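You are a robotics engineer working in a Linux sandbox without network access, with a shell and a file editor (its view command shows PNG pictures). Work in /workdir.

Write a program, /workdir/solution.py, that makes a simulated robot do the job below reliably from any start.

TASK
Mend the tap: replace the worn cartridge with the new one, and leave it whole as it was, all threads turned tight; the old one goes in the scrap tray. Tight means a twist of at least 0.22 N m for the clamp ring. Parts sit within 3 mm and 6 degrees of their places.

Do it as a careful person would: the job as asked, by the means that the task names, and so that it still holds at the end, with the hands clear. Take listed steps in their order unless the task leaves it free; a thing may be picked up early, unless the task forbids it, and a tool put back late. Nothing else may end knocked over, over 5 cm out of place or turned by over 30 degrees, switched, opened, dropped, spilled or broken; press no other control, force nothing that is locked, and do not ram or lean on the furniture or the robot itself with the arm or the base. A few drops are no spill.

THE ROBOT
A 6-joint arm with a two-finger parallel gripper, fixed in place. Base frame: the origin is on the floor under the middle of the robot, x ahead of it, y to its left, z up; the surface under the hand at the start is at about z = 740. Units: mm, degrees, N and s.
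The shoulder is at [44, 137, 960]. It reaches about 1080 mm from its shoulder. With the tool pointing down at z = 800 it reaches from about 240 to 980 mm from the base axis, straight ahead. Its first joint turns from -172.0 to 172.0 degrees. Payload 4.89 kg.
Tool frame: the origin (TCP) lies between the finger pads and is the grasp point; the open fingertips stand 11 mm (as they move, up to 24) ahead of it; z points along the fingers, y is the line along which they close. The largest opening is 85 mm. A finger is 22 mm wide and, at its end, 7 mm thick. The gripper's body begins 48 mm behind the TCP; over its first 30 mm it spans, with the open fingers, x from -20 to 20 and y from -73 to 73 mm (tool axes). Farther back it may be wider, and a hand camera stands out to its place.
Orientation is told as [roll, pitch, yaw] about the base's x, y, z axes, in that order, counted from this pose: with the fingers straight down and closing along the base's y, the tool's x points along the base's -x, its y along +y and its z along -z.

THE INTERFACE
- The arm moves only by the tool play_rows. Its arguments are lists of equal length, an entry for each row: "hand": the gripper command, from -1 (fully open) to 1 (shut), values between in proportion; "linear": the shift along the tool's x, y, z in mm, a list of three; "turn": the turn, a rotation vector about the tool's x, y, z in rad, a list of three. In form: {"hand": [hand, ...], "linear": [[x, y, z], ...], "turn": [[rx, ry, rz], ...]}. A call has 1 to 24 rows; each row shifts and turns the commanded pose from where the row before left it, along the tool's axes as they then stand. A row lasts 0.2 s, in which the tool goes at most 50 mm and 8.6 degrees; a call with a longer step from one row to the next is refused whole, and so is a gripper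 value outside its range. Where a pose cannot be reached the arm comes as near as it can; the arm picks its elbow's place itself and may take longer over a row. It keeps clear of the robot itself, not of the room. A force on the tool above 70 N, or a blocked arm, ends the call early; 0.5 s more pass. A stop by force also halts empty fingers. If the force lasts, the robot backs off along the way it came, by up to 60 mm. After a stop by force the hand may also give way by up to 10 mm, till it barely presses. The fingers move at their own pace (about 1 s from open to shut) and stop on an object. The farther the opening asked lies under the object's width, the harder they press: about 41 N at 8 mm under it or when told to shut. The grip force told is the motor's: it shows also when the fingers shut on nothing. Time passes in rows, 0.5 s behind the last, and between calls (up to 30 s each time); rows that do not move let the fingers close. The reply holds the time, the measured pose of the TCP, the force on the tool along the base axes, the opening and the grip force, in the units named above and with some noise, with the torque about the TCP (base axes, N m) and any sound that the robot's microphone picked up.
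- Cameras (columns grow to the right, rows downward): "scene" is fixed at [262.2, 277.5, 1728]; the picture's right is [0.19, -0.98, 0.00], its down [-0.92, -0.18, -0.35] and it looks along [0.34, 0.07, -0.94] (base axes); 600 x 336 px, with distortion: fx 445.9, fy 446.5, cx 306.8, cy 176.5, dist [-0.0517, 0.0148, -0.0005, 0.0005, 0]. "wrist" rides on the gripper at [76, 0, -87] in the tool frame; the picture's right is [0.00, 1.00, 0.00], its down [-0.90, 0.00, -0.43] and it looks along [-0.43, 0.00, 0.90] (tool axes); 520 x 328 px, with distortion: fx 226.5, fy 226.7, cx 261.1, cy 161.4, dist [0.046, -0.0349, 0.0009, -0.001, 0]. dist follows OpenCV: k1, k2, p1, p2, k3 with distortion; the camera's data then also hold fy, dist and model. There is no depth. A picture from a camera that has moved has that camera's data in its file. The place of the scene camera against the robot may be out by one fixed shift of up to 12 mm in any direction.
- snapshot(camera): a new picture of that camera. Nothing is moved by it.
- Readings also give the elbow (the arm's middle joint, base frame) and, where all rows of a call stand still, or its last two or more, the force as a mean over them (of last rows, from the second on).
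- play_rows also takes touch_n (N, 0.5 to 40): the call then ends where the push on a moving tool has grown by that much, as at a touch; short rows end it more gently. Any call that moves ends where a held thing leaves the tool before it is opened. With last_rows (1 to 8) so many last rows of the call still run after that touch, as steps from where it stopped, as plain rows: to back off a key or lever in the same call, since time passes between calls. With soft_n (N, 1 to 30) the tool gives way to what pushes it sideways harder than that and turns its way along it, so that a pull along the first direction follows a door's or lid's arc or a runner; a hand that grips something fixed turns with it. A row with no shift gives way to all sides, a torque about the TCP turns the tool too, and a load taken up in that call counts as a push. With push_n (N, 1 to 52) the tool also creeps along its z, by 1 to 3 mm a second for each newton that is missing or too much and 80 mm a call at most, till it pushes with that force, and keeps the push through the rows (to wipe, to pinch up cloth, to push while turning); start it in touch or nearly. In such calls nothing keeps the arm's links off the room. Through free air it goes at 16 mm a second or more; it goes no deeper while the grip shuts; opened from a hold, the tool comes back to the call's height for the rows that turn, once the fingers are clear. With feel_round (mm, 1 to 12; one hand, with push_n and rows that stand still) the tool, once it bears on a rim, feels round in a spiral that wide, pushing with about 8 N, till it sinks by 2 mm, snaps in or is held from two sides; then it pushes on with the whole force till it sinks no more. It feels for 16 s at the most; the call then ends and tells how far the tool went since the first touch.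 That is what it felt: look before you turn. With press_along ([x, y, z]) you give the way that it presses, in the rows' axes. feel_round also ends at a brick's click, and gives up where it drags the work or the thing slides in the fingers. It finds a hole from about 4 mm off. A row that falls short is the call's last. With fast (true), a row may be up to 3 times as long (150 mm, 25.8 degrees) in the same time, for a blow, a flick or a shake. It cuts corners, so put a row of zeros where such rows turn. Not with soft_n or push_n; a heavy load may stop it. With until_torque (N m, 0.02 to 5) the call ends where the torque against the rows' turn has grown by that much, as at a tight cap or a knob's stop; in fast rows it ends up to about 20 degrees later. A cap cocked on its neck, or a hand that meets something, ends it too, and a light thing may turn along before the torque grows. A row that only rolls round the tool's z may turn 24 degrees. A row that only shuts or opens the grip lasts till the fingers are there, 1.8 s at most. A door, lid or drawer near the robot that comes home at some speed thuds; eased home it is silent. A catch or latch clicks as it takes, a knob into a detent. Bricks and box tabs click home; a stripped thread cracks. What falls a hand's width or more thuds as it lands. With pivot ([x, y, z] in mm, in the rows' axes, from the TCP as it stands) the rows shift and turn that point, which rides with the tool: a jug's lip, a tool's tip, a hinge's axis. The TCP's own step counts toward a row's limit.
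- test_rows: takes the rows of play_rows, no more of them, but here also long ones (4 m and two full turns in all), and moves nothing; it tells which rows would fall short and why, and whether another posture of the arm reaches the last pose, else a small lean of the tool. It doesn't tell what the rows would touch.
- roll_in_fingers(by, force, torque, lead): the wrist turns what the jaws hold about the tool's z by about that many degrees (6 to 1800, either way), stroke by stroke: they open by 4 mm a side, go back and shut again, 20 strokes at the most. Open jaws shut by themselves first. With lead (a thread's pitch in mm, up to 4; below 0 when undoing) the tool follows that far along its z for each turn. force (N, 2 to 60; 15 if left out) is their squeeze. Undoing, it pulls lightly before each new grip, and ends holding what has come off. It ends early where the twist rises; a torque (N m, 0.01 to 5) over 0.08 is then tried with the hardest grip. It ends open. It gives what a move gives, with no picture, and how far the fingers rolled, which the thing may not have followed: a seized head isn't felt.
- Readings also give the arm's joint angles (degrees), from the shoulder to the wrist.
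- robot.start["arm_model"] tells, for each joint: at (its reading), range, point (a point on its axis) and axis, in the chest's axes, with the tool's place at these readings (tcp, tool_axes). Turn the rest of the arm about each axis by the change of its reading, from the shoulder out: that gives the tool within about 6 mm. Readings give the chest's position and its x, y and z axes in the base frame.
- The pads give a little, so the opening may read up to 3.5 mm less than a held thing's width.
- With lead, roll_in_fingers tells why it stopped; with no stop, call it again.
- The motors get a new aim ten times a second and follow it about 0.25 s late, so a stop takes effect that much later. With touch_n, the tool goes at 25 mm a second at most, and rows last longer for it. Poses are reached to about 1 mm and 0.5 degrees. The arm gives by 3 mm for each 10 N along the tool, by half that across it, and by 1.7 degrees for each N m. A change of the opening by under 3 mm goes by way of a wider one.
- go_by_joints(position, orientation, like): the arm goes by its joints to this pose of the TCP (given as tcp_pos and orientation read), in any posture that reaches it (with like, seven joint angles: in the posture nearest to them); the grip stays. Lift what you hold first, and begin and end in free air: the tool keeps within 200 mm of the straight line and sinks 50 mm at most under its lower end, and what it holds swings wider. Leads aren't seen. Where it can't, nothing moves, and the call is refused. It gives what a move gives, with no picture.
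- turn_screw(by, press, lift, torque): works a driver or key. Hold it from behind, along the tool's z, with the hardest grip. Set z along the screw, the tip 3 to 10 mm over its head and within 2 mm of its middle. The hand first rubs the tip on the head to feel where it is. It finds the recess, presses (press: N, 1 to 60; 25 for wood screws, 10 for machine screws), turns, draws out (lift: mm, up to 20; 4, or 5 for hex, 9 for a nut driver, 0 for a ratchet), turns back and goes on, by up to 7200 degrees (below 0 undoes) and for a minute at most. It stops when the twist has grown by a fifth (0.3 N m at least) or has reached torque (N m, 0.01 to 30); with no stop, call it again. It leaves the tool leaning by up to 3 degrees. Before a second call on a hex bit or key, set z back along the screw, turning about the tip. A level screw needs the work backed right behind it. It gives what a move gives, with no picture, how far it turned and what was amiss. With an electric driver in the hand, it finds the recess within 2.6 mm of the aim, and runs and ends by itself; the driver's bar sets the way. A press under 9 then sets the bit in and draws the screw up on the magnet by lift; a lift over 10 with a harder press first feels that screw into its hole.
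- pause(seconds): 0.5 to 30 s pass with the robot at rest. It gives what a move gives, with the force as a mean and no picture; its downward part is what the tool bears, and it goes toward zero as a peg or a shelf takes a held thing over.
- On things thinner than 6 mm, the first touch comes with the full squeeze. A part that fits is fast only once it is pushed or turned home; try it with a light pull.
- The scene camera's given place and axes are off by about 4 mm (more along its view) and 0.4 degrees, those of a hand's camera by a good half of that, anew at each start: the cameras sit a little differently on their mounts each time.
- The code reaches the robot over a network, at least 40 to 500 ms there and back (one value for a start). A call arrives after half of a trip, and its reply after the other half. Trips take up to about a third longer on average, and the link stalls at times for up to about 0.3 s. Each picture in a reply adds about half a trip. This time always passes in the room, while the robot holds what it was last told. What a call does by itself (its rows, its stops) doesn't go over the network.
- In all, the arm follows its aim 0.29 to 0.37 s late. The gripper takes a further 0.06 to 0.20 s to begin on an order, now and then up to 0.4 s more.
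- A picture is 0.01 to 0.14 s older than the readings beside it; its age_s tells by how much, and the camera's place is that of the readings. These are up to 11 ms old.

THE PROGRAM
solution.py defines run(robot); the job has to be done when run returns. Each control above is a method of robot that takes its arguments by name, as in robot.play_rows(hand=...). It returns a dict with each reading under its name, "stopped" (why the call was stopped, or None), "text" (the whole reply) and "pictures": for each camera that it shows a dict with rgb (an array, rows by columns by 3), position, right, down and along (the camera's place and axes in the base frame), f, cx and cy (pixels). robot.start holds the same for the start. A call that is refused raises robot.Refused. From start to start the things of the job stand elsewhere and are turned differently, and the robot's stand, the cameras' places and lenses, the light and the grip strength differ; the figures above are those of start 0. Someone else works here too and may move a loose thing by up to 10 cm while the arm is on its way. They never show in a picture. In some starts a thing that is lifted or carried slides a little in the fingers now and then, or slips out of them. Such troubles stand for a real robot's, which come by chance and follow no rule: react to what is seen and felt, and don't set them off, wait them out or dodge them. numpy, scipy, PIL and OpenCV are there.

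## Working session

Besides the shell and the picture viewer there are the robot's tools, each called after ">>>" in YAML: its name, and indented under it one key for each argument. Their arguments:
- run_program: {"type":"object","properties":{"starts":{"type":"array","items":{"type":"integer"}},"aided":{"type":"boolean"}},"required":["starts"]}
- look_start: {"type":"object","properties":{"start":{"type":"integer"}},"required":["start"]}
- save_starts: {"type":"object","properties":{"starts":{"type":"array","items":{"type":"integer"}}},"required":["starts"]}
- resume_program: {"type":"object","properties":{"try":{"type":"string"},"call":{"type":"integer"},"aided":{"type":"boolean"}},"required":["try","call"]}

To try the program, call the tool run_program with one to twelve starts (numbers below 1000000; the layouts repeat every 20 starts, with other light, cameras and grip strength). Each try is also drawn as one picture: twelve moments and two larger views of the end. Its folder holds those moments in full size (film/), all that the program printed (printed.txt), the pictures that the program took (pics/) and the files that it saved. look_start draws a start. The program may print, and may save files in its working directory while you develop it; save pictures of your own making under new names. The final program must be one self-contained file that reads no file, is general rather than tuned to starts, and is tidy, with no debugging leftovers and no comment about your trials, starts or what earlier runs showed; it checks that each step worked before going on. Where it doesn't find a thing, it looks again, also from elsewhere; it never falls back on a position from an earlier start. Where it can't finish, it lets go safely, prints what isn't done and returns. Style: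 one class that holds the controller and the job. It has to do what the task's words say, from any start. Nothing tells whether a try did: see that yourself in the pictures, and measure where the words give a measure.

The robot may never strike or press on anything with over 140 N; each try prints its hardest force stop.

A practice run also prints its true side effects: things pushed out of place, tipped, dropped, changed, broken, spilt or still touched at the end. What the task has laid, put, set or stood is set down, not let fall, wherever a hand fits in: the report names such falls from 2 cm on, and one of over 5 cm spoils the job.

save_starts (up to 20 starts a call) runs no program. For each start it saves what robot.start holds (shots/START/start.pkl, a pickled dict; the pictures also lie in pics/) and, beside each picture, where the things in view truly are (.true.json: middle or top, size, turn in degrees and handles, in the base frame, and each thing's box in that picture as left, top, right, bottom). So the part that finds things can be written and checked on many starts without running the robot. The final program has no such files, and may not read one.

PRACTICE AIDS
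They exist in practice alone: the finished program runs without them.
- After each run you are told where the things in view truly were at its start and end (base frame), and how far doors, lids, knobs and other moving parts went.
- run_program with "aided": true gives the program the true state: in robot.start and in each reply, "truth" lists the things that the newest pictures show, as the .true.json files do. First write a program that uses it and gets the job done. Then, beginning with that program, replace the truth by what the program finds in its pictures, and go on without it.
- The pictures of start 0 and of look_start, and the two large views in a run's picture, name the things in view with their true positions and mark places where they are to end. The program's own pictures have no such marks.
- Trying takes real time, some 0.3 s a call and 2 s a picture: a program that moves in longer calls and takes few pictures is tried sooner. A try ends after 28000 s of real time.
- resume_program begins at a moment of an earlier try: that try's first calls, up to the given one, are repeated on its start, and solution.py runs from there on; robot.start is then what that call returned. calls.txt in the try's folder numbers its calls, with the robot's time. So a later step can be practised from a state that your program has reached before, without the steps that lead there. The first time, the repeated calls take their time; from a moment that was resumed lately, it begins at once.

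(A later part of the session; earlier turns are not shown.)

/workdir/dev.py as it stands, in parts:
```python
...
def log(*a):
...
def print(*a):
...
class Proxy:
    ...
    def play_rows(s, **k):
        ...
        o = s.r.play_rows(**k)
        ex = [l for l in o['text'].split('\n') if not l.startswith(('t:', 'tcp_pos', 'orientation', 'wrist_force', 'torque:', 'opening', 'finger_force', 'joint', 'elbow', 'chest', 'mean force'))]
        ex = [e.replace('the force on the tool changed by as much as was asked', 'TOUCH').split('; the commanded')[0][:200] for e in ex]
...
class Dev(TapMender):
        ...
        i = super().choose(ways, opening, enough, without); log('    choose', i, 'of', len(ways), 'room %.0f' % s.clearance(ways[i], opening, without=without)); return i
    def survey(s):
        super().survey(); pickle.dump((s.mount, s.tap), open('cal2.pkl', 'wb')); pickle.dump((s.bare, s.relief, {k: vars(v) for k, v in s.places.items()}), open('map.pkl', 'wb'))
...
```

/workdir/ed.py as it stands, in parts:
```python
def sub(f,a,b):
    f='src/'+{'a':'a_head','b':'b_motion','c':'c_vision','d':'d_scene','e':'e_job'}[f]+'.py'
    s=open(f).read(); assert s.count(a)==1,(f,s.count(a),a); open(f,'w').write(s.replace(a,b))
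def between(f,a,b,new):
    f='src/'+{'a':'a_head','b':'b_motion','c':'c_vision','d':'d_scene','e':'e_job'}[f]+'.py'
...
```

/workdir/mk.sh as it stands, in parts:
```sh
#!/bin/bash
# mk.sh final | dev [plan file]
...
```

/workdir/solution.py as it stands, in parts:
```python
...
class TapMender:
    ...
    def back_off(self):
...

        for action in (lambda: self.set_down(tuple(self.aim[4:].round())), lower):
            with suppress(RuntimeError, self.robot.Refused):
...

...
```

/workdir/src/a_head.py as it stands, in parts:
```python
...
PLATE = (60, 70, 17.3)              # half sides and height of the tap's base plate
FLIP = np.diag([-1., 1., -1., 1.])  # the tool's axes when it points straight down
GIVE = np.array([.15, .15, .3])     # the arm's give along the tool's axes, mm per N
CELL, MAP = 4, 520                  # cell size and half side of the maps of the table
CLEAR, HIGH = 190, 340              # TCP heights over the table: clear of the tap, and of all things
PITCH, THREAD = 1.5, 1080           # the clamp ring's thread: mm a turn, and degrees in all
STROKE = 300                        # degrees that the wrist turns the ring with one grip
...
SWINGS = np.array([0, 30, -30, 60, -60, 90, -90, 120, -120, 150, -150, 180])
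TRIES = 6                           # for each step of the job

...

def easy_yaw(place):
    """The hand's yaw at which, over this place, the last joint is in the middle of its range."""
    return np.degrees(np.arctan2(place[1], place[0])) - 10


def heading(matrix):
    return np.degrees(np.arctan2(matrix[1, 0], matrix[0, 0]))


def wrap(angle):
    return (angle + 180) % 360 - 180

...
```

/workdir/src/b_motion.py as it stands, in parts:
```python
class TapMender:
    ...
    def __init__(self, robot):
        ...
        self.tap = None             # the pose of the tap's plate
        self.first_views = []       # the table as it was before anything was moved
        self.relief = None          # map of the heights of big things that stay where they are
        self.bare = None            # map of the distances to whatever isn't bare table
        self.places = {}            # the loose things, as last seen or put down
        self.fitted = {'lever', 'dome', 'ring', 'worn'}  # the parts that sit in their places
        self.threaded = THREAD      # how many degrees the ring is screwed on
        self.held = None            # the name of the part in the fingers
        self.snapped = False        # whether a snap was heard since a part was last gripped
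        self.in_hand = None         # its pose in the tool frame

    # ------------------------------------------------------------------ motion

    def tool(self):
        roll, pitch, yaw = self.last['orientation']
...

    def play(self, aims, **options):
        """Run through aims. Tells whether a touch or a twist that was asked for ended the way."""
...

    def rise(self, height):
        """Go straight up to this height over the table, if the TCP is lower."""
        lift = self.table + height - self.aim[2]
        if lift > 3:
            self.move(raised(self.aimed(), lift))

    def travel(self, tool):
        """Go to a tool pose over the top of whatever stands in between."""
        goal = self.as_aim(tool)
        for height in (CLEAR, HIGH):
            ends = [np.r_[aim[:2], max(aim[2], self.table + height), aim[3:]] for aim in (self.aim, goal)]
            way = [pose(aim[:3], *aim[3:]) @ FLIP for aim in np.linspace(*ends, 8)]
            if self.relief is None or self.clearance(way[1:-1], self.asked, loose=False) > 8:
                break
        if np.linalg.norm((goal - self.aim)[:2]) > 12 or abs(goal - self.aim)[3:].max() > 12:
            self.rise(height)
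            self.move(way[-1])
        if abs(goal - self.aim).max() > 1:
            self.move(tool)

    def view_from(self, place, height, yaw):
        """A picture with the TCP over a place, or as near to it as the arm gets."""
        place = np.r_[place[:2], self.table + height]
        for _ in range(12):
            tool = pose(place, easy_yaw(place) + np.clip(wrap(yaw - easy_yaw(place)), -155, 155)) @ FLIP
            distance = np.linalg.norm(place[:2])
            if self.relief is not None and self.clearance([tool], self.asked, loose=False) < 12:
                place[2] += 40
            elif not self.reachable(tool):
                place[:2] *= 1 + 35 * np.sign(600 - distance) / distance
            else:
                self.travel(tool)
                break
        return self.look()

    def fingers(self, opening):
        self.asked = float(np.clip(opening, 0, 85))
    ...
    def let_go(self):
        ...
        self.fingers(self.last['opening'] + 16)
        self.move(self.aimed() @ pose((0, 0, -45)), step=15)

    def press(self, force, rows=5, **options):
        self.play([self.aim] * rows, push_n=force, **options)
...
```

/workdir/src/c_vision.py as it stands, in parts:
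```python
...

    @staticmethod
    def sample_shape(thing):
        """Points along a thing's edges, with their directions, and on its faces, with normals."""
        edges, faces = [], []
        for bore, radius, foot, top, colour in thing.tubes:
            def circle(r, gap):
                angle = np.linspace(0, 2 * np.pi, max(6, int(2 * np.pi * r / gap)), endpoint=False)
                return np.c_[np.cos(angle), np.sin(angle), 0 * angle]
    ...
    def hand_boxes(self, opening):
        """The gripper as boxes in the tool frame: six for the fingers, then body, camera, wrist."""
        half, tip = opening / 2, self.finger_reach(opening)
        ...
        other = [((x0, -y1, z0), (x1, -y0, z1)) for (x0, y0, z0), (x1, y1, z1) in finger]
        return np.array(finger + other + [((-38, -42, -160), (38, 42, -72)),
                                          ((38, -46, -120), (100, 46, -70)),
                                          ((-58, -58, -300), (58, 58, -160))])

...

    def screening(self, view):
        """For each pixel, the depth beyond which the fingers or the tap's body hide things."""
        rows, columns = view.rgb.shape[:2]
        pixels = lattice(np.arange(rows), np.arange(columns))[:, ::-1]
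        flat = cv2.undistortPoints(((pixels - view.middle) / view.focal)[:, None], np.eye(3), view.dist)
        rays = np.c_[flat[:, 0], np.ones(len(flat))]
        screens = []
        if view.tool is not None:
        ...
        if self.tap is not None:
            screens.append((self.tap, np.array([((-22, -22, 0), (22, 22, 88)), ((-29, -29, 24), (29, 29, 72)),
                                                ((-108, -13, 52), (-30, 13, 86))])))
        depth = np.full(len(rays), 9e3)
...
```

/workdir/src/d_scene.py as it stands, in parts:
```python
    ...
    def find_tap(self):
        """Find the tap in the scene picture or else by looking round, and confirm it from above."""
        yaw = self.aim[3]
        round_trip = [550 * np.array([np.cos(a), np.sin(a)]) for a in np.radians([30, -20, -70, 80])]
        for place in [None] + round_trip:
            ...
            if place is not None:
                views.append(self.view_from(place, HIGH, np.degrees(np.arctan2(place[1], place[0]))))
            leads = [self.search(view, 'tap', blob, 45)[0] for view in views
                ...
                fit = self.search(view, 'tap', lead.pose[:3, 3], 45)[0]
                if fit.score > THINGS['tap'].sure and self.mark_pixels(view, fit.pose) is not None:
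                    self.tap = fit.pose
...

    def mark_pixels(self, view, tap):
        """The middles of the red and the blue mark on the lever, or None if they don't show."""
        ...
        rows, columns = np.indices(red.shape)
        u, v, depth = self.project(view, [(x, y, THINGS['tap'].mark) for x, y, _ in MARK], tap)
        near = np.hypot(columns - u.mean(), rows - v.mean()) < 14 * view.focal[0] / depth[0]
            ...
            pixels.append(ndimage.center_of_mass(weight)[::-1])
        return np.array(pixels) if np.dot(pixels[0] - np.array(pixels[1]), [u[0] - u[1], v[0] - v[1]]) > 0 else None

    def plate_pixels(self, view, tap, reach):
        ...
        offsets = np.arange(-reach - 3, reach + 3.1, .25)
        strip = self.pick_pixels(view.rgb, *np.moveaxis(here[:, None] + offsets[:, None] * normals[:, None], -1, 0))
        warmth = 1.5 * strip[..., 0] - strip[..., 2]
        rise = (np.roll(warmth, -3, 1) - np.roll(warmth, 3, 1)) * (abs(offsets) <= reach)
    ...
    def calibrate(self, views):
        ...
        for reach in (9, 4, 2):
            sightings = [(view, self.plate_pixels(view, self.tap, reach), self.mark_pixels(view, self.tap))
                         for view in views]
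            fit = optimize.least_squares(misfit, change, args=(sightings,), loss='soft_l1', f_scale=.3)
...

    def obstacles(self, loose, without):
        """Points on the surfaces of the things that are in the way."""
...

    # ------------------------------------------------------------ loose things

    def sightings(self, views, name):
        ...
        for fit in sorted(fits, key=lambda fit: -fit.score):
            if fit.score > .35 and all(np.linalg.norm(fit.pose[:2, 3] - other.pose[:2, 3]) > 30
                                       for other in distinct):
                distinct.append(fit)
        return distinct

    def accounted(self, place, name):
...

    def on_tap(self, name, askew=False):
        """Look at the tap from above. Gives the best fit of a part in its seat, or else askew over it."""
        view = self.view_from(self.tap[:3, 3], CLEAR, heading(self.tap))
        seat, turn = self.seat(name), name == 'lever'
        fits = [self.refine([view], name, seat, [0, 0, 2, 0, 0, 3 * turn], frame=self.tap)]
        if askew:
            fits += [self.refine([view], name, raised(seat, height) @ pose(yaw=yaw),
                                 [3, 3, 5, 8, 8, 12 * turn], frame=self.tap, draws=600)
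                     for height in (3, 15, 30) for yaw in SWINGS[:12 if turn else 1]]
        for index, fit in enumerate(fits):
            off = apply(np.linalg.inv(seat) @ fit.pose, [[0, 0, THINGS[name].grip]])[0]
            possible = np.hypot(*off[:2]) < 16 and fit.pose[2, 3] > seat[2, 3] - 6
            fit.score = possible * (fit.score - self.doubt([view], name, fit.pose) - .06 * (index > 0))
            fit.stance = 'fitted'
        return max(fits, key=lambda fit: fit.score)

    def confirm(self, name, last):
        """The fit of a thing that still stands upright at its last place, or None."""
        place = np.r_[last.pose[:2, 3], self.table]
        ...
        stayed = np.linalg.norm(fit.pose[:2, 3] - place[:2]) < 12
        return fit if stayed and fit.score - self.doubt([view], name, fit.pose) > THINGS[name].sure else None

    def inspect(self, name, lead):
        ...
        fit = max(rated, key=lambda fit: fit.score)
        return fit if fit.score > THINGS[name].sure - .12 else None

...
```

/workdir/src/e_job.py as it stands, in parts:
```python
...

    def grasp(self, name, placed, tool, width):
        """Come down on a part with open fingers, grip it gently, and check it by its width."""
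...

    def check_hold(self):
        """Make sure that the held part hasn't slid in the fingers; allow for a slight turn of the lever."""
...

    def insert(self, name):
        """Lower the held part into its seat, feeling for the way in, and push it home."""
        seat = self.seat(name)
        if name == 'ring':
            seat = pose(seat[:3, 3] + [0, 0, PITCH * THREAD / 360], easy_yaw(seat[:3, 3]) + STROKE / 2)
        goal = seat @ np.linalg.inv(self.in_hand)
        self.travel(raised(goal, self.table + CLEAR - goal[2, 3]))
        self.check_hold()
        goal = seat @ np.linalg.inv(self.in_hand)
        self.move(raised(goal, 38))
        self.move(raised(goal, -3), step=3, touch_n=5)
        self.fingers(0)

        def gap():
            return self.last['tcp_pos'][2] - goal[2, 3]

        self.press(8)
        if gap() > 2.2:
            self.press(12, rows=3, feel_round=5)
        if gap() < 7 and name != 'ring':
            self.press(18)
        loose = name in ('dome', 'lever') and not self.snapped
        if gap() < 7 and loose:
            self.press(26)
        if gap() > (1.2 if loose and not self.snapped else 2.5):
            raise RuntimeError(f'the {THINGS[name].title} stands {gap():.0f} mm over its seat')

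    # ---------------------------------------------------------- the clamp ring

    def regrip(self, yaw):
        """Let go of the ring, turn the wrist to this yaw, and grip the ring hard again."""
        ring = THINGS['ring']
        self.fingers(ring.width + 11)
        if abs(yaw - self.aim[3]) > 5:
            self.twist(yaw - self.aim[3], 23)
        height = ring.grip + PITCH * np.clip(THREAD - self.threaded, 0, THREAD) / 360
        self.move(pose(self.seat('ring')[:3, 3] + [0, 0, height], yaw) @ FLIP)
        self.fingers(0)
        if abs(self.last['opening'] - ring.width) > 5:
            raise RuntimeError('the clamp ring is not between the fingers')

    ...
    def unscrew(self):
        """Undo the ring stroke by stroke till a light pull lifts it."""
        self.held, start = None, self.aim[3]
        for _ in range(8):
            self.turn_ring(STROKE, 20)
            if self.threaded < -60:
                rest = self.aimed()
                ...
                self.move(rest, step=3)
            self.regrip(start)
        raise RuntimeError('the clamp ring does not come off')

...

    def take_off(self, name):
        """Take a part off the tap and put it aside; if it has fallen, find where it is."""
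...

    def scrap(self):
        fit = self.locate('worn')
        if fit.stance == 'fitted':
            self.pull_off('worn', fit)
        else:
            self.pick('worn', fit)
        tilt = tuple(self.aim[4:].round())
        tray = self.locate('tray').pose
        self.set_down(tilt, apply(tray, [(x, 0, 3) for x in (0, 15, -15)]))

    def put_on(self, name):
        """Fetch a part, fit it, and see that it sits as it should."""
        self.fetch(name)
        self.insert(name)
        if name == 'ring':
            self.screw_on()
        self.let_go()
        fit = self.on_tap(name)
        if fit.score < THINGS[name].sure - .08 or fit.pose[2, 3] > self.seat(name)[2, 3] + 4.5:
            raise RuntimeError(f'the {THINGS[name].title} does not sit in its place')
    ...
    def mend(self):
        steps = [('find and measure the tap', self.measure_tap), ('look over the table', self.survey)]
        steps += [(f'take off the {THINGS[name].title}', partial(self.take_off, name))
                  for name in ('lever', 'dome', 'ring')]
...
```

View /workdir/v/a.png

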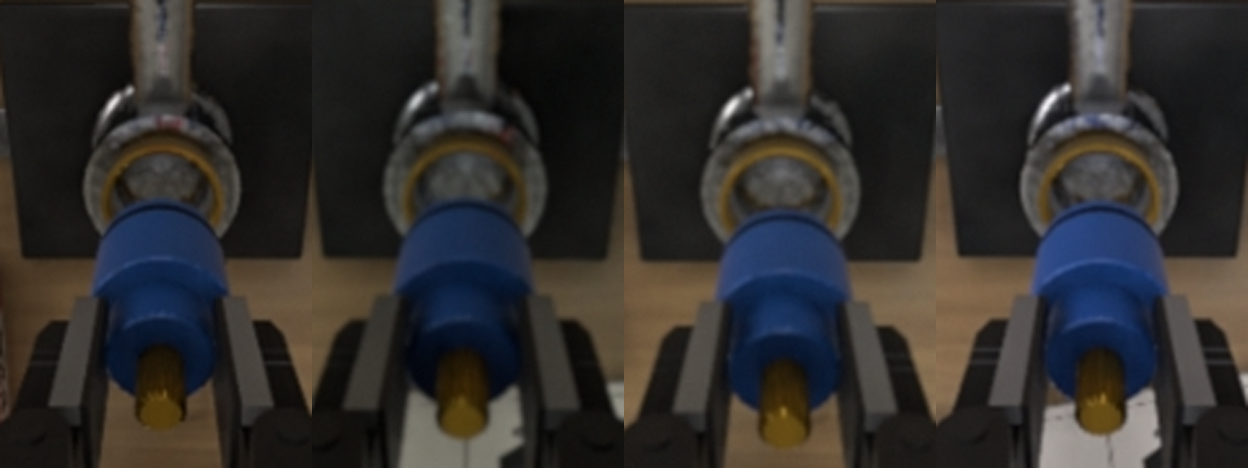

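```bash
cd /workdir; cp -r src src_v1; cat > z2.py <<'E'
from ed import *
# ---------------------------------------------------------------- head
sub('a', "CLEAR, HIGH = 190, 340              # TCP heights over the table: clear of the tap, and of all things\n",
 "LOW, CLEAR, HIGH = 80, 190, 340     # TCP heights that clear the table, the tap, and all things\n")
sub('a', "TRIES = 6 ", "TRIES = 8 ")
sub('a', '''def wrap(angle):''', '''def bearing(vector):
    return np.degrees(np.arctan2(vector[1], vector[0]))


def wrap(angle):''')
sub('a', "    return np.degrees(np.arctan2(place[1], place[0])) - 10\n", "    return bearing(place) - 10\n")
sub('a', "    return np.degrees(np.arctan2(matrix[1, 0], matrix[0, 0]))\n", "    return bearing(matrix[:, 0])\n")
sub('a', '''def easy_yaw(place):''', '''def drawn_back(tool, distance):
    return tool @ pose((0, 0, -distance))


def middle_of(name, placed):
    """The middle of a part's body."""
    return apply(placed, [[0, 0, min(THINGS[name].tubes[-1][3], 46) / 2]])[0]


def easy_yaw(place):''')
between('a', "        self.first_views = []", None, '''        self.first_views = []       # the table as it was before anything was moved
        self.overview = None        # the newest view from above
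        self.relief = None          # map of the heights of big things that stay where they are
        self.bare = None            # map of the distances to whatever isn't bare table
        self.places = {}            # the loose things, as last seen or put down
        self.fitted = {'lever', 'dome', 'ring', 'worn'}  # the parts that sit in their places
        self.threaded = THREAD      # how many degrees the ring is screwed on
        self.held = None            # the name of the part in the fingers
        self.in_hand = None         # its pose in the tool frame
        self.snapped = False        # whether a snap was heard since a part was last gripped
        self.bad_grips = []         # tool poses that were tried in vain since then

''')
# ---------------------------------------------------------------- motion
sub('b', '''    def play(self, aims, **options):''', '''    def within_reach(self, tool):
        """A tool pose, drawn toward the middle of the arm's range as far as it takes to reach it."""
        for _ in range(12):
            if self.reachable(tool):
                return tool
            distance = np.linalg.norm(tool[:2, 3])
            tool = pose(np.r_[tool[:2, 3] * 35 * np.sign(600 - distance) / distance, 0]) @ tool
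        raise RuntimeError('a pose is out of reach')

    def play(self, aims, **options):''')
between('b', "    def rise(self, height):", "    def fingers(", '''    def rise(self, height):
        """Go up to this height over the table, if the TCP is lower."""
        lift = self.table + height - self.aim[2]
        if lift > 3:
            self.move(self.within_reach(raised(self.aimed(), lift)))

    def travel(self, tool):
        """Go to a tool pose over the top of whatever is in between. A part is carried low if it can be."""
        goal = self.as_aim(tool)
        if np.linalg.norm((goal - self.aim)[:2]) > 12 or abs(goal - self.aim)[3:].max() > 12:
            for height in (LOW, CLEAR, HIGH) if self.held else (CLEAR, HIGH):
                ends = [np.r_[aim[:2], max(aim[2], self.table + height), aim[3:]] for aim in (self.aim, goal)]
                way = [pose(aim[:3], *aim[3:]) @ FLIP for aim in np.linspace(*ends, 20)]
                if height == LOW and self.room(way, self.asked, self.obstacles()) > 16:
                    break
                if height != LOW and self.room(way[2:-2], self.asked, self.obstacles(small=False)) > 8:
                    break
            self.rise(height)
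            self.move(self.within_reach(way[-1]))
        if abs(goal - self.aim).max() > 1:
            self.move(tool)

    def view_from(self, place, height, yaw):
        """A picture with the TCP over a place, or as near to it as the arm gets."""
        yaw = easy_yaw(place) + np.clip(wrap(yaw - easy_yaw(place)), -155, 155)
        tool = pose(np.r_[place[:2], self.table + height], yaw) @ FLIP
        while self.room([tool], self.asked, self.obstacles(small=False)) < 12:
            tool = raised(tool, 40)
        self.travel(self.within_reach(tool))
        self.overview = self.look()
        return self.overview

''')
sub('b', "self.move(self.aimed() @ pose((0, 0, -45)), step=15)", "self.move(drawn_back(self.aimed(), 45), step=15)")
sub('b', "def press(self, force, rows=5, **options):", "def press(self, force, rows=8, **options):")
# ---------------------------------------------------------------- vision
sub('c', '''six for the fingers, then body, camera, wrist."""''', '''six for the fingers; palm, body, camera, wrist."""''')
sub('c', '''        return np.array(finger + other + [((-38, -42, -160), (38, 42, -72)),
                                          ((38, -46, -120), (100, 46, -70)),
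                                          ((-58, -58, -300), (58, 58, -160))])''',
'''        rest = [((-20, -half, -78), (20, half, -48)), ((-38, -42, -160), (38, 42, -72)),
                ((38, -46, -120), (100, 46, -70)), ((-58, -58, -300), (58, 58, -160))]
        return np.array(finger + other + rest)''')
sub('c', '''    def screening(self, view):''', '''    @staticmethod
    def rays(view, pixels):
        """The directions in which pixels look, in the camera's frame and with a depth of 1."""
        flat = cv2.undistortPoints(((pixels - view.middle) / view.focal)[:, None], np.eye(3), view.dist)
        return np.c_[flat[:, 0], np.ones(len(flat))]

    def screening(self, view):''')
sub('c', '''        pixels = lattice(np.arange(rows), np.arange(columns))[:, ::-1]
        flat = cv2.undistortPoints(((pixels - view.middle) / view.focal)[:, None], np.eye(3), view.dist)
        rays = np.c_[flat[:, 0], np.ones(len(flat))]
''', '''        rays = self.rays(view, lattice(np.arange(rows), np.arange(columns))[:, ::-1])
''')
sub('c', '''            screens.append((self.tap, np.array([((-22, -22, 0), (22, 22, 88)), ((-29, -29, 24), (29, 29, 72)),
                                                ((-108, -13, 52), (-30, 13, 86))])))''', '''            screens.append((self.tap, TAP_BOXES))''')
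sub('a', "FLIP = np.diag", '''TAP_BOXES = np.array([((-22, -22, 0), (22, 22, 88)), ((-29, -29, 24), (29, 29, 72)),
                      ((-108, -13, 52), (-30, 13, 86))])  # its body and spout
FLIP = np.diag''')
# ---------------------------------------------------------------- scene
sub('d', "self.view_from(place, HIGH, np.degrees(np.arctan2(place[1], place[0])))", "self.view_from(place, HIGH, bearing(place))")
sub('d', "        yaw = self.aim[3]\n", "")
sub('d', '''                if fit.score > THINGS['tap'].sure and self.mark_pixels(view, fit.pose) is not None:''',
'''                lever = raised(fit.pose, THINGS['lever'].seat)
                if fit.score > THINGS['tap'].sure and self.mark_pixels(view, lever) is not None:''')
sub('d', "def mark_pixels(self, view, tap):", "def mark_pixels(self, view, lever):")
sub('d', "[(x, y, THINGS['tap'].mark) for x, y, _ in MARK], tap)", "[(x, y, THINGS['lever'].mark) for x, y, _ in MARK], lever)")
sub('d', '''        return np.array(pixels) if np.dot(pixels[0] - np.array(pixels[1]), [u[0] - u[1], v[0] - v[1]]) > 0 else None
''', '''        pixels = np.array(pixels)
        return pixels if (pixels[0] - pixels[1]) @ [u[0] - u[1], v[0] - v[1]] > 0 else None

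    def by_mark(self, view, lever):
        """The lever's pose, shifted on its level so that its mark is where the view shows it."""
        pixels = self.mark_pixels(view, lever)
        if pixels is None:
            return lever
        ray = view.camera[:3, :3] @ self.rays(view, pixels).mean(0)
        sight = apply(lever, [[MARK[0][0], 0, THINGS['lever'].mark]])[0] - view.camera[:3, 3]
        return pose(ray * sight[2] / ray[2] - sight) @ lever
''')
sub('d', '''        strip = self.pick_pixels(view.rgb, *np.moveaxis(here[:, None] + offsets[:, None] * normals[:, None], -1, 0))
''', '''        crossings = here[:, None] + offsets[:, None] * normals[:, None]
        strip = self.pick_pixels(view.rgb, crossings[..., 0], crossings[..., 1])
''')
sub('d', '''            sightings = [(view, self.plate_pixels(view, self.tap, reach), self.mark_pixels(view, self.tap))
                         for view in views]''', '''            sightings = [(view, self.plate_pixels(view, self.tap, reach),
                          self.mark_pixels(view, self.seat('lever'))) for view in views]''')
between('d', "    def obstacles(", "    # ------------------------------------------------------------ loose things", '''    def obstacles(self, small=True, without=None, floor=0):
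        """A tree of points on the things in the way, from a height over the table up."""
        clouds = [np.zeros((0, 3))]
        if self.relief is not None:
            rows, columns = np.nonzero((self.relief > 0) & (np.indices(self.relief.shape).sum(0) % 2 == 0))
            cells = np.c_[rows * CELL - MAP, columns * CELL - MAP, self.relief[rows, columns]]
            clouds.append(cells + self.tap[:3, 3])
        if small:
            body = np.vstack([self.shapes['tap'].face, self.shapes['tap'].edge])
            clouds.append(apply(self.tap, body[body[:, 2] < THINGS['lever'].seat]))
            clouds += [apply(self.seat(name), self.shapes[name].face) for name in self.fitted]
            for name, found in self.places.items():
                shape = self.shapes[name]
                if name != without:
                    clouds.append(apply(found.pose, shape.edge if name == 'tray' else shape.face))
        points = np.vstack(clouds)
        return spatial.cKDTree(points[points[:, 2] >= self.table + floor])

    def room(self, tools, opening, obstacles):
        """How near the hand and the part in it come to the obstacles at these poses (40 at the most)."""
        clouds = [apply(self.in_hand, self.shapes[self.held].face[::3])] if self.held else []
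        for low, high in self.hand_boxes(opening):
            gap = 8 if high[2] > -30 else 16
            points = lattice(*(np.linspace(a, b, int((b - a) / gap) + 2) for a, b in zip(low, high)))
            clouds.append(points[((points == low) | (points == high)).any(1)])
        points = apply(np.array(tools), np.vstack(clouds))
        return min(obstacles.query(points, distance_upper_bound=40)[0].min(), 40)

    def choose(self, plans, obstacles, enough):
        """The first plan whose way is within reach and has room enough, or else the roomiest in reach."""
        tight = []
        for plan in plans:
            if all(abs(self.as_aim(tool)[3] - easy_yaw(tool[:3, 3])) < 158 for tool in plan.way):
                plan.room = self.room(plan.way, plan.opening, obstacles)
                if plan.room < enough:
                    tight.append(plan)
                elif self.reachable(*plan.way):
                    return plan
        for plan in sorted(tight, key=lambda plan: -round(plan.room / 2))[:30]:
            if self.reachable(*plan.way):
                return plan
        raise RuntimeError('no way within reach was found')

    def spots(self, margin):
        """Places where the table is bare this far round: near the hand, far from edges and the spout."""
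        wood, _, seen = self.overhead(self.overview, 'wood', self.tap[:2, 3], MAP, self.table)
        taken = ndimage.binary_opening(seen & (wood < .3), iterations=2)
        bare = np.minimum(CELL * ndimage.distance_transform_edt(~taken), self.bare)
        span = np.arange(-360, 361, 24)
        grid = lattice(span, span, [0])
        places = apply(self.tap, grid)
        distance = np.linalg.norm(places[:, :2], axis=1)
        free = (self.map_at(bare, places) > margin) & (abs(distance - 630) < 230)
        for name, found in self.places.items():
            points = apply(found.pose, self.shapes[name].edge[::4])
            free &= spatial.distance.cdist(places[:, :2], points[:, :2]).min(1) > margin
        to_edge = self.map_at(CELL * ndimage.distance_transform_edt(self.relief == 0), places)
        cost = (np.linalg.norm(places[:, :2] - self.aim[:2], axis=1) + .3 * abs(distance - 600)
                + .5 * np.maximum(220 - to_edge, 0) + 60 * ((grid[:, 0] < 0) & (abs(grid[:, 1]) < 70)))
        return places[free][np.argsort(cost[free])][:60]

''')
sub('d', '''            if fit.score > .35 and all(np.linalg.norm(fit.pose[:2, 3] - other.pose[:2, 3]) > 30
                                       for other in distinct):
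                distinct.append(fit)
        return distinct
''', '''            if fit.score > .35 and self.on_table(fit) and all(
                    np.linalg.norm(fit.pose[:2, 3] - other.pose[:2, 3]) > 30 for other in distinct):
                distinct.append(fit)
        return distinct

    def on_table(self, fit):
        """Whether a fit is over the table, and not beyond its edge or a picture on the leaflet."""
        return self.map_at(self.relief, fit.pose[:3, 3]) < 20
''')
between('d', "    def on_tap(", "    def confirm(", '''    def on_tap(self, name, askew=False):
        """Look at the tap from above. Gives the best fit of a part in its seat, or else askew over it."""
        view = self.view_from(self.tap[:3, 3], CLEAR, heading(self.tap))
        seat, turn = self.seat(name), name == 'lever'
        fits = [self.refine([view], name, seat, [0, 0, 2, 0, 0, 3 * turn], frame=self.tap)]
        if askew:
            perches = [(3, 0), (9, -25), (9, -48)] if turn else [(3, 0), (15, 0), (30, 0)]
            fits += [self.refine([view], name, seat @ pose((0, 0, height), yaw, pitch),
                                 [3, 3, 5, 8, 8, 12 * turn], frame=self.tap, draws=600)
                     for height, pitch in perches for yaw in SWINGS[:12 if turn else 1]]
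        for index, fit in enumerate(fits):
            off = middle_of(name, fit.pose) - middle_of(name, seat)
            possible = np.hypot(*off[:2]) < 20 and off[2] > -6
            fit.score = possible * (fit.score - self.doubt([view], name, fit.pose) - .06 * (index > 0))
            fit.stance = 'fitted'
        return max(fits, key=lambda fit: fit.score)

''')
sub('d', "        return fit if fit.score > THINGS[name].sure - .12 else None", "        return fit if fit.score > THINGS[name].sure - .12 and self.on_table(fit) else None")
sub('d', '''        return fit if stayed and fit.score - self.doubt([view], name, fit.pose) > THINGS[name].sure else None''',
'''        fit.score -= self.doubt([view], name, fit.pose)
        return fit if stayed and fit.score > THINGS[name].sure else None''')
# ---------------------------------------------------------------- handling
between('e', "    def grasp(", "    def check_hold(", '''    def grasp(self, name, placed, tool, width, squeeze=4):
        """Come down on a part with open fingers, grip it, and check it by its width."""
        title = THINGS[name].title
        self.bad_grips.append(tool)
        if self.move(tool, step=5, touch_n=7):
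            raise RuntimeError(f'the fingers met something on their way to the {title}')
        self.fingers(width - squeeze)
        if self.last['finger_force'] < 3 or self.last['opening'] > width + 6:
            raise RuntimeError(f'the {title} is not between the fingers')
        self.held, self.snapped, self.bad_grips = name, False, []
        self.in_hand = np.linalg.inv(self.tool()) @ placed
        self.in_hand[1, 3] = (np.linalg.inv(tool) @ placed)[1, 3]  # the fingers draw it to their middle
        self.places.pop(name, None)

    def grips(self, name, placed):
        """Ways to grip a loose part, the best first.

        tilt is the hand's pitch and roll for putting the part down: where it differs from the grip's
        own, the part is turned toward upright. With a grip that is ready the part can be fitted.
        """
        thing, axis = THINGS[name], placed[:3, 2]
        across, length, footward = 2 * thing.tubes[0][1], thing.tubes[-1][3], bearing(-axis)
        if name == 'lever':
            yaws = heading(placed) + np.array([0, 25, -25, 180, 155, -155])
        else:
            first = self.ring_yaw() if name == 'ring' else heading(self.tap)
            yaws = first + np.r_[SWINGS, SWINGS + 15]
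        grips, options = [], []
        middle = middle_of(name, placed)
        if axis[2] > .7:
            top = middle + [0, 0, thing.grip - middle_of(name, np.eye(4))[2]]
            grips = [Record(tool=pose(top, yaw) @ FLIP, width=thing.width, squeeze=4, tilt=(0, 0), slide=0,
                            ready=axis[2] > .9999 and (name != 'lever' or index < 3))
                     for index, yaw in enumerate(yaws)]
        elif axis[2] < -.7:
            options = [(yaw, -30, across, (60, 0)) for yaw in (yaws[3:4] if name == 'lever' else yaws)]
        elif name == 'lever':
            options = [(footward + side * 90, pitch, length, (pitch, side * 48))
                       for pitch in (0, 20) for side in (1, -1)]
        else:
            options = [(footward, -30, across, (60, 0))]
        # Where there is no room for these, the part is first moved as it lies, by a leaning hand if need be.
        if abs(axis[2]) > .7:
            sides = [(yaw, across) for yaw in yaws]
        else:
            sides = [(footward + turn, across) for turn in (0, 180) if name != 'lever']
            sides += [(footward + turn, length) for turn in (90, -90) if length < 40]
        options += [(yaw, pitch, width, (pitch, 0)) for pitch in (0, 25, 45) for yaw, width in sides]
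        middle[2] = max(middle[2], apply(placed, self.shapes[name].edge)[:, 2].min() + 18.5)
        return grips + [Record(tool=drawn_back(pose(middle, yaw, pitch) @ FLIP, 10), width=width, squeeze=7,
                               tilt=tilt, slide=max(pitch, 0), ready=False)
                        for yaw, pitch, width, tilt in options]

    def close_look(self, name, fit):
        """The pose of a part just ahead of the fingers. A short round one may prove to be end for end."""
        view, length = self.look(), THINGS[name].tubes[-1][3]
        close = self.refine([view], name, fit.pose, [1.5, 1.5, 0, 0, 0, 0])
        if name in ('ring', 'dome'):
            turned = self.refine([view], name, fit.pose @ pose((0, 0, length), roll=180), [1.5, 1.5, 0, 0, 0, 0])
            close = turned if turned.score > close.score + .05 else close
        if name == 'lever' and fit.pose[2, 2] > .9999:
            close.pose = self.by_mark(view, close.pose)
        shift = middle_of(name, close.pose) - middle_of(name, fit.pose)
        if close.score < THINGS[name].sure - .2 or np.linalg.norm(shift) > 7:
            raise RuntimeError(f'the {THINGS[name].title} is not where it was seen')
        return close, pose(shift)

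    def pick(self, name, fit):
        """Pick up a loose part, after a last look from close by. Gives the grip that was used."""
        def failed(tool):
            return any(np.linalg.norm((tool - bad)[:3, 3]) < 15 and np.linalg.norm((tool - bad)[:3, :3]) < .6
                       for bad in self.bad_grips)

        for _ in range(2):
            grips = self.grips(name, fit.pose)
            fresh = [grip for grip in grips if not failed(grip.tool)] or grips
            for grip in fresh:
                hover = drawn_back(grip.tool, 45)
                grip.way = [raised(hover, 90), raised(hover, 45), hover, drawn_back(grip.tool, 20), grip.tool]
                grip.opening = grip.width + 14
            floor = 19 * (self.ground(middle_of(name, fit.pose)) > self.table + 10)
            grip = self.choose(fresh, self.obstacles(without=name, floor=floor),
                               10 if len(fresh) == len(grips) else 25)
            self.asked = grip.opening
            self.travel(grip.way[2])
            close, shift = self.close_look(name, fit)
            if close.pose[:3, 2] @ fit.pose[:3, 2] > 0:
                break
            fit = close
        tool, placed = shift @ grip.tool, close.pose
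        if grip.ready and name != 'lever':
            placed = pose(placed[:3, 3], heading(tool @ FLIP))
        self.grasp(name, placed, tool, grip.width, grip.squeeze)
        if grip.slide:
            tool = pose(pose(yaw=self.aim[3])[:3, 0] * grip.slide + [0, 0, 5]) @ tool
            self.move(tool, step=8)
        self.move(raised(tool, 25), step=12)
        return grip

    def landings(self, tilt, places):
        """Plans for putting the held part down at these places, or else on bare table."""
        name, lean = self.held, self.aim[4:]
        depth = -apply(pose((0, 0, 0), 0, *tilt) @ FLIP @ self.in_hand, self.shapes[name].edge)[:, 2].min()
        hanging = name == 'lever' and depth > 70 and tilt[0] > 50
        steep = abs(np.array(tilt)).max() > 40
        parking = places is None
        if parking:
            places = self.spots(90 if hanging else 75 if steep or name == 'lever' else 65)
        for place in places:
            if steep:
                yaws = easy_yaw(place) + np.array([85, -65, 60, -45]) - 90 * np.sign(tilt[1])
            elif name == 'lever':
                yaws = heading(self.tap) + heading(self.in_hand @ FLIP) + SWINGS
            else:
                yaws = self.aim[3] + SWINGS
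            for yaw in yaws:
                tool = pose(place + [0, 0, depth], yaw, *tilt) @ FLIP
                if steep and np.linalg.norm(drawn_back(tool, 280)[:2, 3] - self.tap[:2, 3]) < 280:
                    continue
                hover = pose(place + [0, 0, max(depth + 45, LOW)], yaw, *lean) @ FLIP
                # A lever that hangs handle down is laid flat by leading its hub round the handle's tip.
                arc = [pose(pose(yaw=yaw)[:3, :3] @ [110 * np.sin(a), 0, 88 * (np.cos(a) - 1)]) @ tool
                       for a in np.radians(np.arange(8, 81, 8)) if hanging]
                back = drawn_back([tool, *arc][-1], 45)
                way = [hover, raised(tool, 45), tool, *arc[3::3], back, raised(back, 130)]
                left = tool @ self.in_hand
                if parking and not hanging and left[2, 2] < .5:
                    way.append(self.grips(name, left)[0].tool)  # leave room for the grip that turns it up
                yield Record(way=way, arc=arc, opening=self.last['opening'] + 16)

    def set_down(self, tilt=(0, 0), places=None):
        """Put the held part down, on bare table if no places are given, with the hand at this tilt."""
        name = self.held
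        plan = self.choose(self.landings(tilt, places), self.obstacles(), 22)
        hover, above, tool = plan.way[:3]
        self.travel(hover)
        self.move(above)
        if not self.move(raised(tool, -30), step=4, touch_n=4) or self.aim[2] > tool[2, 3] + 35:
            raise RuntimeError(f'the {THINGS[name].title} did not come to rest where it should')
        if plan.arc:
            self.fingers(THINGS[name].width - 4)
            drop = self.aim[2] - tool[2, 3]
            self.play([self.as_aim(raised(step, drop)) for step in plan.arc], touch_n=14)
        placed = self.tool() @ self.in_hand
        self.let_go()
        self.places[name] = Record(pose=placed, stance='upright' if placed[2, 2] > .9 else 'other')

    def pull_off(self, name, fit):
        """Grip a part on the tap, unscrew it if it is the ring, and lift it off."""
        thing, seat = THINGS[name], self.seat(name)
        yaw = {'ring': self.ring_yaw() - STROKE, 'lever': heading(fit.pose)}.get(name, heading(self.tap))
        off = middle_of(name, fit.pose) - middle_of(name, seat)
        off[:2] *= fit.pose[2, 2] < .97
        placed = pose(seat[:3, 3] + [off[0], off[1], max(off[2], 0)], yaw + 25 * (-1) ** len(self.bad_grips)
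                      * min(len(self.bad_grips), 1))
        tool = raised(placed, thing.grip) @ FLIP
        self.view_from(self.tap[:3, 3], CLEAR, heading(self.tap))
        self.asked = thing.width + 20
        self.travel(raised(tool, 50))
        self.grasp(name, placed, tool, thing.width)
        self.fitted.discard(name)
        self.fingers(0)
        if name == 'ring':
            self.unscrew()
        else:
            self.move(raised(tool, 6), step=3)
        self.fingers(thing.width - 4)
        self.move(raised(self.aimed(), 30), step=10)

    def stand_up(self, name):
        """Get a part off the tap and standing upright, by as many turns as it takes. Gives its fit."""
        for _ in range(8):
            fit = self.locate(name)
            if fit.stance == 'fitted':
                self.pull_off(name, fit)
                self.set_down()
            elif fit.pose[2, 2] < .9999:
                self.set_down(self.pick(name, fit).tilt)
            else:
                return fit
        raise RuntimeError(f'the {THINGS[name].title} could not be stood up')

    def fetch(self, name):
        """Get a part into the fingers so that it can be fitted."""
        for _ in range(4):
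            grip = self.pick(name, self.stand_up(name))
            if grip.ready:
                return
            self.set_down(grip.tilt)
        raise RuntimeError(f'no good grip on the {THINGS[name].title} was found')

''')
between('e', "    def insert(", "    def regrip(", '''    def insert(self, name):
        """Lower the held part into its seat, feeling for the way in, and push it home."""
        seat = self.seat(name)
        if name == 'ring':
            seat = pose(seat[:3, 3] + [0, 0, PITCH * THREAD / 360], self.ring_yaw())
        goal = seat @ np.linalg.inv(self.in_hand)
        self.travel(raised(goal, self.table + CLEAR - goal[2, 3]))
        self.check_hold()
        goal = seat @ np.linalg.inv(self.in_hand)
        self.move(raised(goal, 38))
        self.fingers(0)
        self.move(raised(goal, -2), step=2, touch_n=4)

        def gap():
            return self.last['tcp_pos'][2] - goal[2, 3]

        if not self.snapped:
            self.press(6)
        if not self.snapped and gap() > 2.2:
            self.press(8, rows=3, feel_round=5)
        for force in (10, 16):
            if not self.snapped and gap() < 9:
                self.press(force, rows=5)
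        # A part that has slid down in the fingers is home while the hand is still a little high.
        if name == 'ring':
            home = gap() < 2.5 or self.holds_fast()
        else:
            home = gap() < 9 if name == 'new' else self.snapped
        if not home:
            self.fingers(THINGS[name].width - 4)
            raise RuntimeError(f'the {THINGS[name].title} does not go home')

    # ---------------------------------------------------------- the clamp ring

    def ring_yaw(self):
        """The hand's yaw at the anticlockwise end of a stroke."""
        return easy_yaw(self.tap[:3, 3]) + STROKE / 2

    def holds_fast(self):
        """Try the gripped part with a light pull. If it resists, the hand goes back down."""
        rest = self.aimed()
        self.move(raised(rest, 7), step=3)
        self.play([self.aim] * 3)
        fast = self.last['wrist_force'][2] < -3.5
        if fast:
            self.move(rest, step=3)
        return fast

''')
between('e', "            if self.threaded < -60:", "            self.regrip(start)\n        raise RuntimeError('the clamp ring does not come off')", '''            if self.threaded < -60 and not self.holds_fast():
                self.held, self.threaded = 'ring', 0
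                return
''')
sub('e', "        self.held, start = None, self.aim[3]\n        self.move(raised(self.aimed(), .8))\n", "        self.held, start = None, self.aim[3]\n        self.play([np.r_[self.last['tcp_pos'] - np.array([0, 0, 1.5]), self.aim[3:]]])\n")
between('e', "    def take_off(", "    def put_on(", '''    def scrap(self):
        """Put the worn cartridge in the tray, and see that it is there."""
        for _ in range(3):
            tray = self.locate('tray')
            fit = self.locate('worn')
            if fit.stance == 'fitted':
                self.pull_off('worn', fit)
            elif self.inside(tray.pose, middle_of('worn', fit.pose), (60, 45)):
                return
            else:
                self.pick('worn', fit)
            tilt = tuple(self.aim[4:].round())
            if not self.confirm('tray', tray):
                self.places.pop('tray')
                raise RuntimeError('the scrap tray is not where it was seen')
            self.set_down(tilt, apply(tray.pose, [(x, 0, 3) for x in (0, 15, -15)]))
        raise RuntimeError('the worn cartridge is not in the tray')

''')
sub('e', "partial(self.take_off, name)", "partial(self.stand_up, name)")
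E
python z2.py; grep -n "clearance" src/*
```

```text
src/b_motion.py:109:            if self.relief is None or self.clearance(way[1:-1], self.asked, loose=False) > 8:
src/b_motion.py:123:            if self.relief is not None and self.clearance([tool], self.asked, loose=False) < 12:
src/d_scene.py:173:    def clearance(self, tools, opening, loose=True, without=None):
src/d_scene.py:174:        return self.clearances([tools], opening, loose, without)[0]
src/d_scene.py:176:    def clearances(self, ways, opening, loose=True, without=None):
src/d_scene.py:184:        room = np.minimum(self.clearances(ways, opening, without=without), enough)Traceback (most recent call last):
  File "/workdir/z2.py", line 23, in <module>
    between('a', "        self.first_views = []", None, '''        self.first_views = []       # the table as it was before anything was moved
    ~~~~~~~^^^^^^^^^^^^^^^^^^^^^^^^^^^^^^^^^^^^^^^^^^^^^^^^^^^^^^^^^^^^^^^^^^^^^^^^^^^^^^^^^^^^^^^^^^^^^^^^^^^^^^^^^^^^^^^^^^^^^^^^^^^^^^^^^^^
            self.overview = None        # the newest view from above
            ^^^^^^^^^^^^^^^^^^^^^^^^^^^^^^^^^^^^^^^^^^^^^^^^^^^^^^^^
    ...<9 lines>...
    
    
    ''')
    ^^^^
  File "/workdir/ed.py", line 6, in between
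    s=open(f).read(); assert s.count(a)==1,(f,a); i=s.index(a); j=s.index(b,i) if b else len(s); open(f,'w').write(s[:i]+new+s[j:])
                             ^^^^^^^^^^^^^
AssertionError: ('src/a_head.py', '        self.first_views = []')
```

```bash
cd /workdir; rm -r src; cp -r src_v1 src; python - <<'E'
s=open('z2.py').read()
s=s.replace("""between('a', "        self.first_views = []", None, '''""","""between('b', "        self.first_views = []", "    # ------------------------------------------------------------------ motion", '''""")
open('z2.py','w').write(s)
E
python z2.py && cat > z3.py <<'E'
from ed import *
sub('b', "        self.snapped = False        # whether", "        self.grip_tilt = (0, 0)     # the hand's pitch and roll when it took the part\n        self.snapped = False        # whether")
sub('e', "        self.bad_grips.append(tool)\n        if self.move", "        if self.move")
sub('e', "        self.held, self.snapped, self.bad_grips = name, False, []\n", "        self.held, self.snapped, self.bad_grips = name, False, []\n        self.grip_tilt = tuple(self.as_aim(tool)[4:].round())\n")
sub('e', "            self.asked = grip.opening\n", "            self.bad_grips.append(grip.tool)\n            self.asked = grip.opening\n")
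sub('e', "width=width, squeeze=7,", "width=width, squeeze=8,")
sub('e', "                if parking and not hanging and left[2, 2] < .5:", "                if parking and not hanging and (left[2, 2] if name == 'lever' else abs(left[2, 2])) < .5:")
sub('e', '''    def set_down(self, tilt=(0, 0), places=None):
        """Put the held part down, on bare table if no places are given, with the hand at this tilt."""
        name = self.held
        plan = self.choose(self.landings(tilt, places), self.obstacles(), 22)''', '''    def set_down(self, tilt=None, places=None):
        """Put the held part down: as it was taken and on bare table, unless a tilt or places are given."""
        name = self.held
        plan = self.choose(self.landings(tilt or self.grip_tilt, places), self.obstacles(), 22)''')
between('e', "        placed = pose(seat[:3, 3] + [off[0]", "        self.view_from(self.tap[:3, 3], CLEAR, heading(self.tap))\n        self.asked = thing", '''        placed = pose(seat[:3, 3] + [off[0], off[1], max(off[2], 0)], yaw)
        tool = placed @ pose((0, 0, thing.grip), 25 * (len(self.bad_grips) % 2)) @ FLIP
        self.bad_grips.append(tool)
''')
sub('e', '''        self.held, start = None, self.aim[3]
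        for _ in range(8):
            self.turn_ring(STROKE, 20)
''', '''        self.held = None
        for _ in range(8):
            self.turn_ring(self.ring_yaw() - self.aim[3], 20)
''')
sub('e', "            self.regrip(start)\n        raise RuntimeError('the clamp ring does not come off')", "            self.regrip(self.ring_yaw() - STROKE)\n        raise RuntimeError('the clamp ring does not come off')")
sub('e', "            tilt = tuple(self.aim[4:].round())\n            if not self.confirm", "            if not self.confirm")
sub('e', "self.set_down(tilt, apply(tray.pose", "self.set_down(places=apply(tray.pose")
sub('e', "for action in (lambda: self.set_down(tuple(self.aim[4:].round())), lower):", "for action in (self.set_down, lower):")
s=open('dev.py').read()
i=s.index("    def choose("); j=s.index("    def survey(")
s=s[:i]+'''    def choose(s, plans, obstacles, enough):
        n = [0]
        def counted():
            for q in plans: n[0] += 1; yield q
        q = super().choose(counted(), obstacles, enough); a = s.as_aim(q.way[2])
        log('    choose after', n[0], 'room %.0f' % q.room, (np.linalg.inv(s.tap) @ q.way[2])[:3, 3], a[3:], getattr(q, 'tilt', ''), getattr(q, 'width', '')); return q
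    def by_mark(s, view, lever):
        q = super().by_mark(view, lever); log('     by_mark', (np.linalg.inv(s.tap) @ q)[:3, 3]); return q
'''+s[j:]
s=s.replace("'mean force'))]","'mean force', 'stops so far'))]")
open('dev.py','w').write(s)
E
python z3.py; ./mk.sh dev; python -m pyflakes solution.py; python -c "
from scipy import spatial; import numpy as np
print(spatial.cKDTree(np.zeros((0,3))).query(np.ones((2,4,3)),distance_upper_bound=40)[0].min())"; cat vt.py | head -60
```

```text
1353 solution.py
inf
import pickle,glob,time,sys,os
exec(''.join(open(f).read() for f in sorted(glob.glob('src/[a-e]_*.py'))))
np.set_printoptions(suppress=True,linewidth=200,precision=2)
M0=pose((76,0,-87)); M0[:3,:3]=Rotation.from_matrix(np.array([[0,1,0],[-.9026,0,-.4305],[-.4305,0,.9026]]).T).as_matrix()
v=TapMender(Record(start=pickle.load(open('shots/0/start.pkl','rb'))))
NAME={'new cartridge':'new','worn cartridge':'worn','dome cover':'dome','clamp ring':'ring','tap lever':'lever','scrap tray':'tray'}
def get(f):
    d=pickle.load(open(f,'rb')); v.last={'opening':d['opening']}
    T=np.eye(4); T[:3,:3]=d['R']; T[:3,3]=d['p']; w=v.digest(d['pic'],T if d['pic']['f']<300 else None)
    w.truth={}
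    for t in d['truth'] or []:
        if t['name'] in NAME:
            n=NAME[t['name']]; c=np.array([*t['centre'][:2],t['foot_top_z'][0]]); yaw=t['yaw']+90*(n!='tray')
            if n=='lever': c[:2]+=33.5*np.array([np.cos(np.radians(yaw)),np.sin(np.radians(yaw))])*(1 if t['tilt']<90 else -1)
            w.truth[n]=Record(pose=pose(c,yaw),tilt=t['tilt'],centre=np.array(t['centre']))
    return w
def setup(d):
    v.relief=None; v.places={}; v.table=740.
    if os.path.exists(d+'/cal2.pkl'): v.mount,v.tap=pickle.load(open(d+'/cal2.pkl','rb')); v.table=v.tap[2,3]; return
    v.mount=M0@pose(np.random.randn(3)); v.tap=None; W=[get(f) for f in sorted(glob.glob(d+'/x_v?.pkl'))]; t=W[0].truth['dome'].pose; t[2,3]=740
    v.tap=t@pose([3,-3,0],1); v.calibrate(W); pickle.dump((v.mount,v.tap),open(d+'/cal2.pkl','wb')); return np.r_[(v.tap-t)[:3,3],heading(v.tap)-heading(t)]
def draw(w,name,P,half=60,txt=''):
    e=v.expect(w,name,P); u,r,d=v.project(w,e.edge,P); c=np.array([u.mean(),r.mean()]).astype(int); x0,y0=np.clip(c,0,[520,328])-half
    im=np.pad(w.rgb,((200,200),(200,200),(0,0)))[y0+200:y0+200+2*half,x0+200:x0+200+2*half,::-1]; im=cv2.resize((255*(im/255)**.7).astype(np.uint8),(372,372),interpolation=cv2.INTER_CUBIC); sc=372/(2*half)
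    seen=v.pick_pixels(w.depth,u[None],r[None])[0]>d-2
    for a,b,s in zip(u,r,seen): cv2.circle(im,(int((a-x0+.5)*sc),int((b-y0+.5)*sc)),1,(0,255,0) if s else (0,0,255),-1)
    cv2.putText(im,txt,(3,14),0,.5,(0,255,255),1); return im
def sheet(l,c=5):
    while len(l)%c: l.append(l[0]*0)
    cv2.imwrite('v/a.png',np.vstack([np.hstack(l[i:i+c]) for i in range(0,len(l),c)]))
python3.13: No module named pyflakes
```

```bash
cd /workdir; cat > p4.py <<'E'
def plan(p, m):
    rng = np.random.default_rng(int(p.start['pictures']['scene']['f'] * 1000) + SEED)
    def retry(f, *a):
        for k in range(5):
            try: f(*a); return True
            except (RuntimeError, p.Refused) as e: log('>>>> trouble', a, e); m.back_off()
        return False
    def drop(name):
        m.fetch(name)
        yaw = easy_yaw(m.aim) + rng.uniform(-80, 80)
        if name == 'lever': pitch, roll, h = rng.uniform(-25, 55), rng.choice([-1, 1]) * rng.uniform(35, 55), rng.uniform(110, 150)
        else: pitch, roll, h = rng.uniform(40, 55), 0, rng.uniform(55, 75) + 25 * (name == 'new')
        place = m.spots(110)[0]
        m.travel(pose(place + [0, 0, 190], yaw) @ FLIP); m.move(pose(place + [0, 0, h], yaw, pitch, roll) @ FLIP)
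        m.held = None; m.fingers(80); m.play([m.aim] * 8); m.rise(CLEAR); log('>>>> DROPPED', name)
    def mend():
        m.measure_tap(); m.survey()
        for name in NAMES:
            if not retry(drop, name): log('>>>> RESULT no drop', name); continue
            t = m.last['t']; ok = retry(m.stand_up, name); log('>>>> RESULT', name, ok, round(m.last['t'] - t))
            if not ok and name == 'lever': return
    m.mend = mend
SEED = 0
NAMES = ['lever', 'lever', 'new', 'dome', 'lever']
E
./mk.sh dev p4.py
```

```text
1377 solution.py
```

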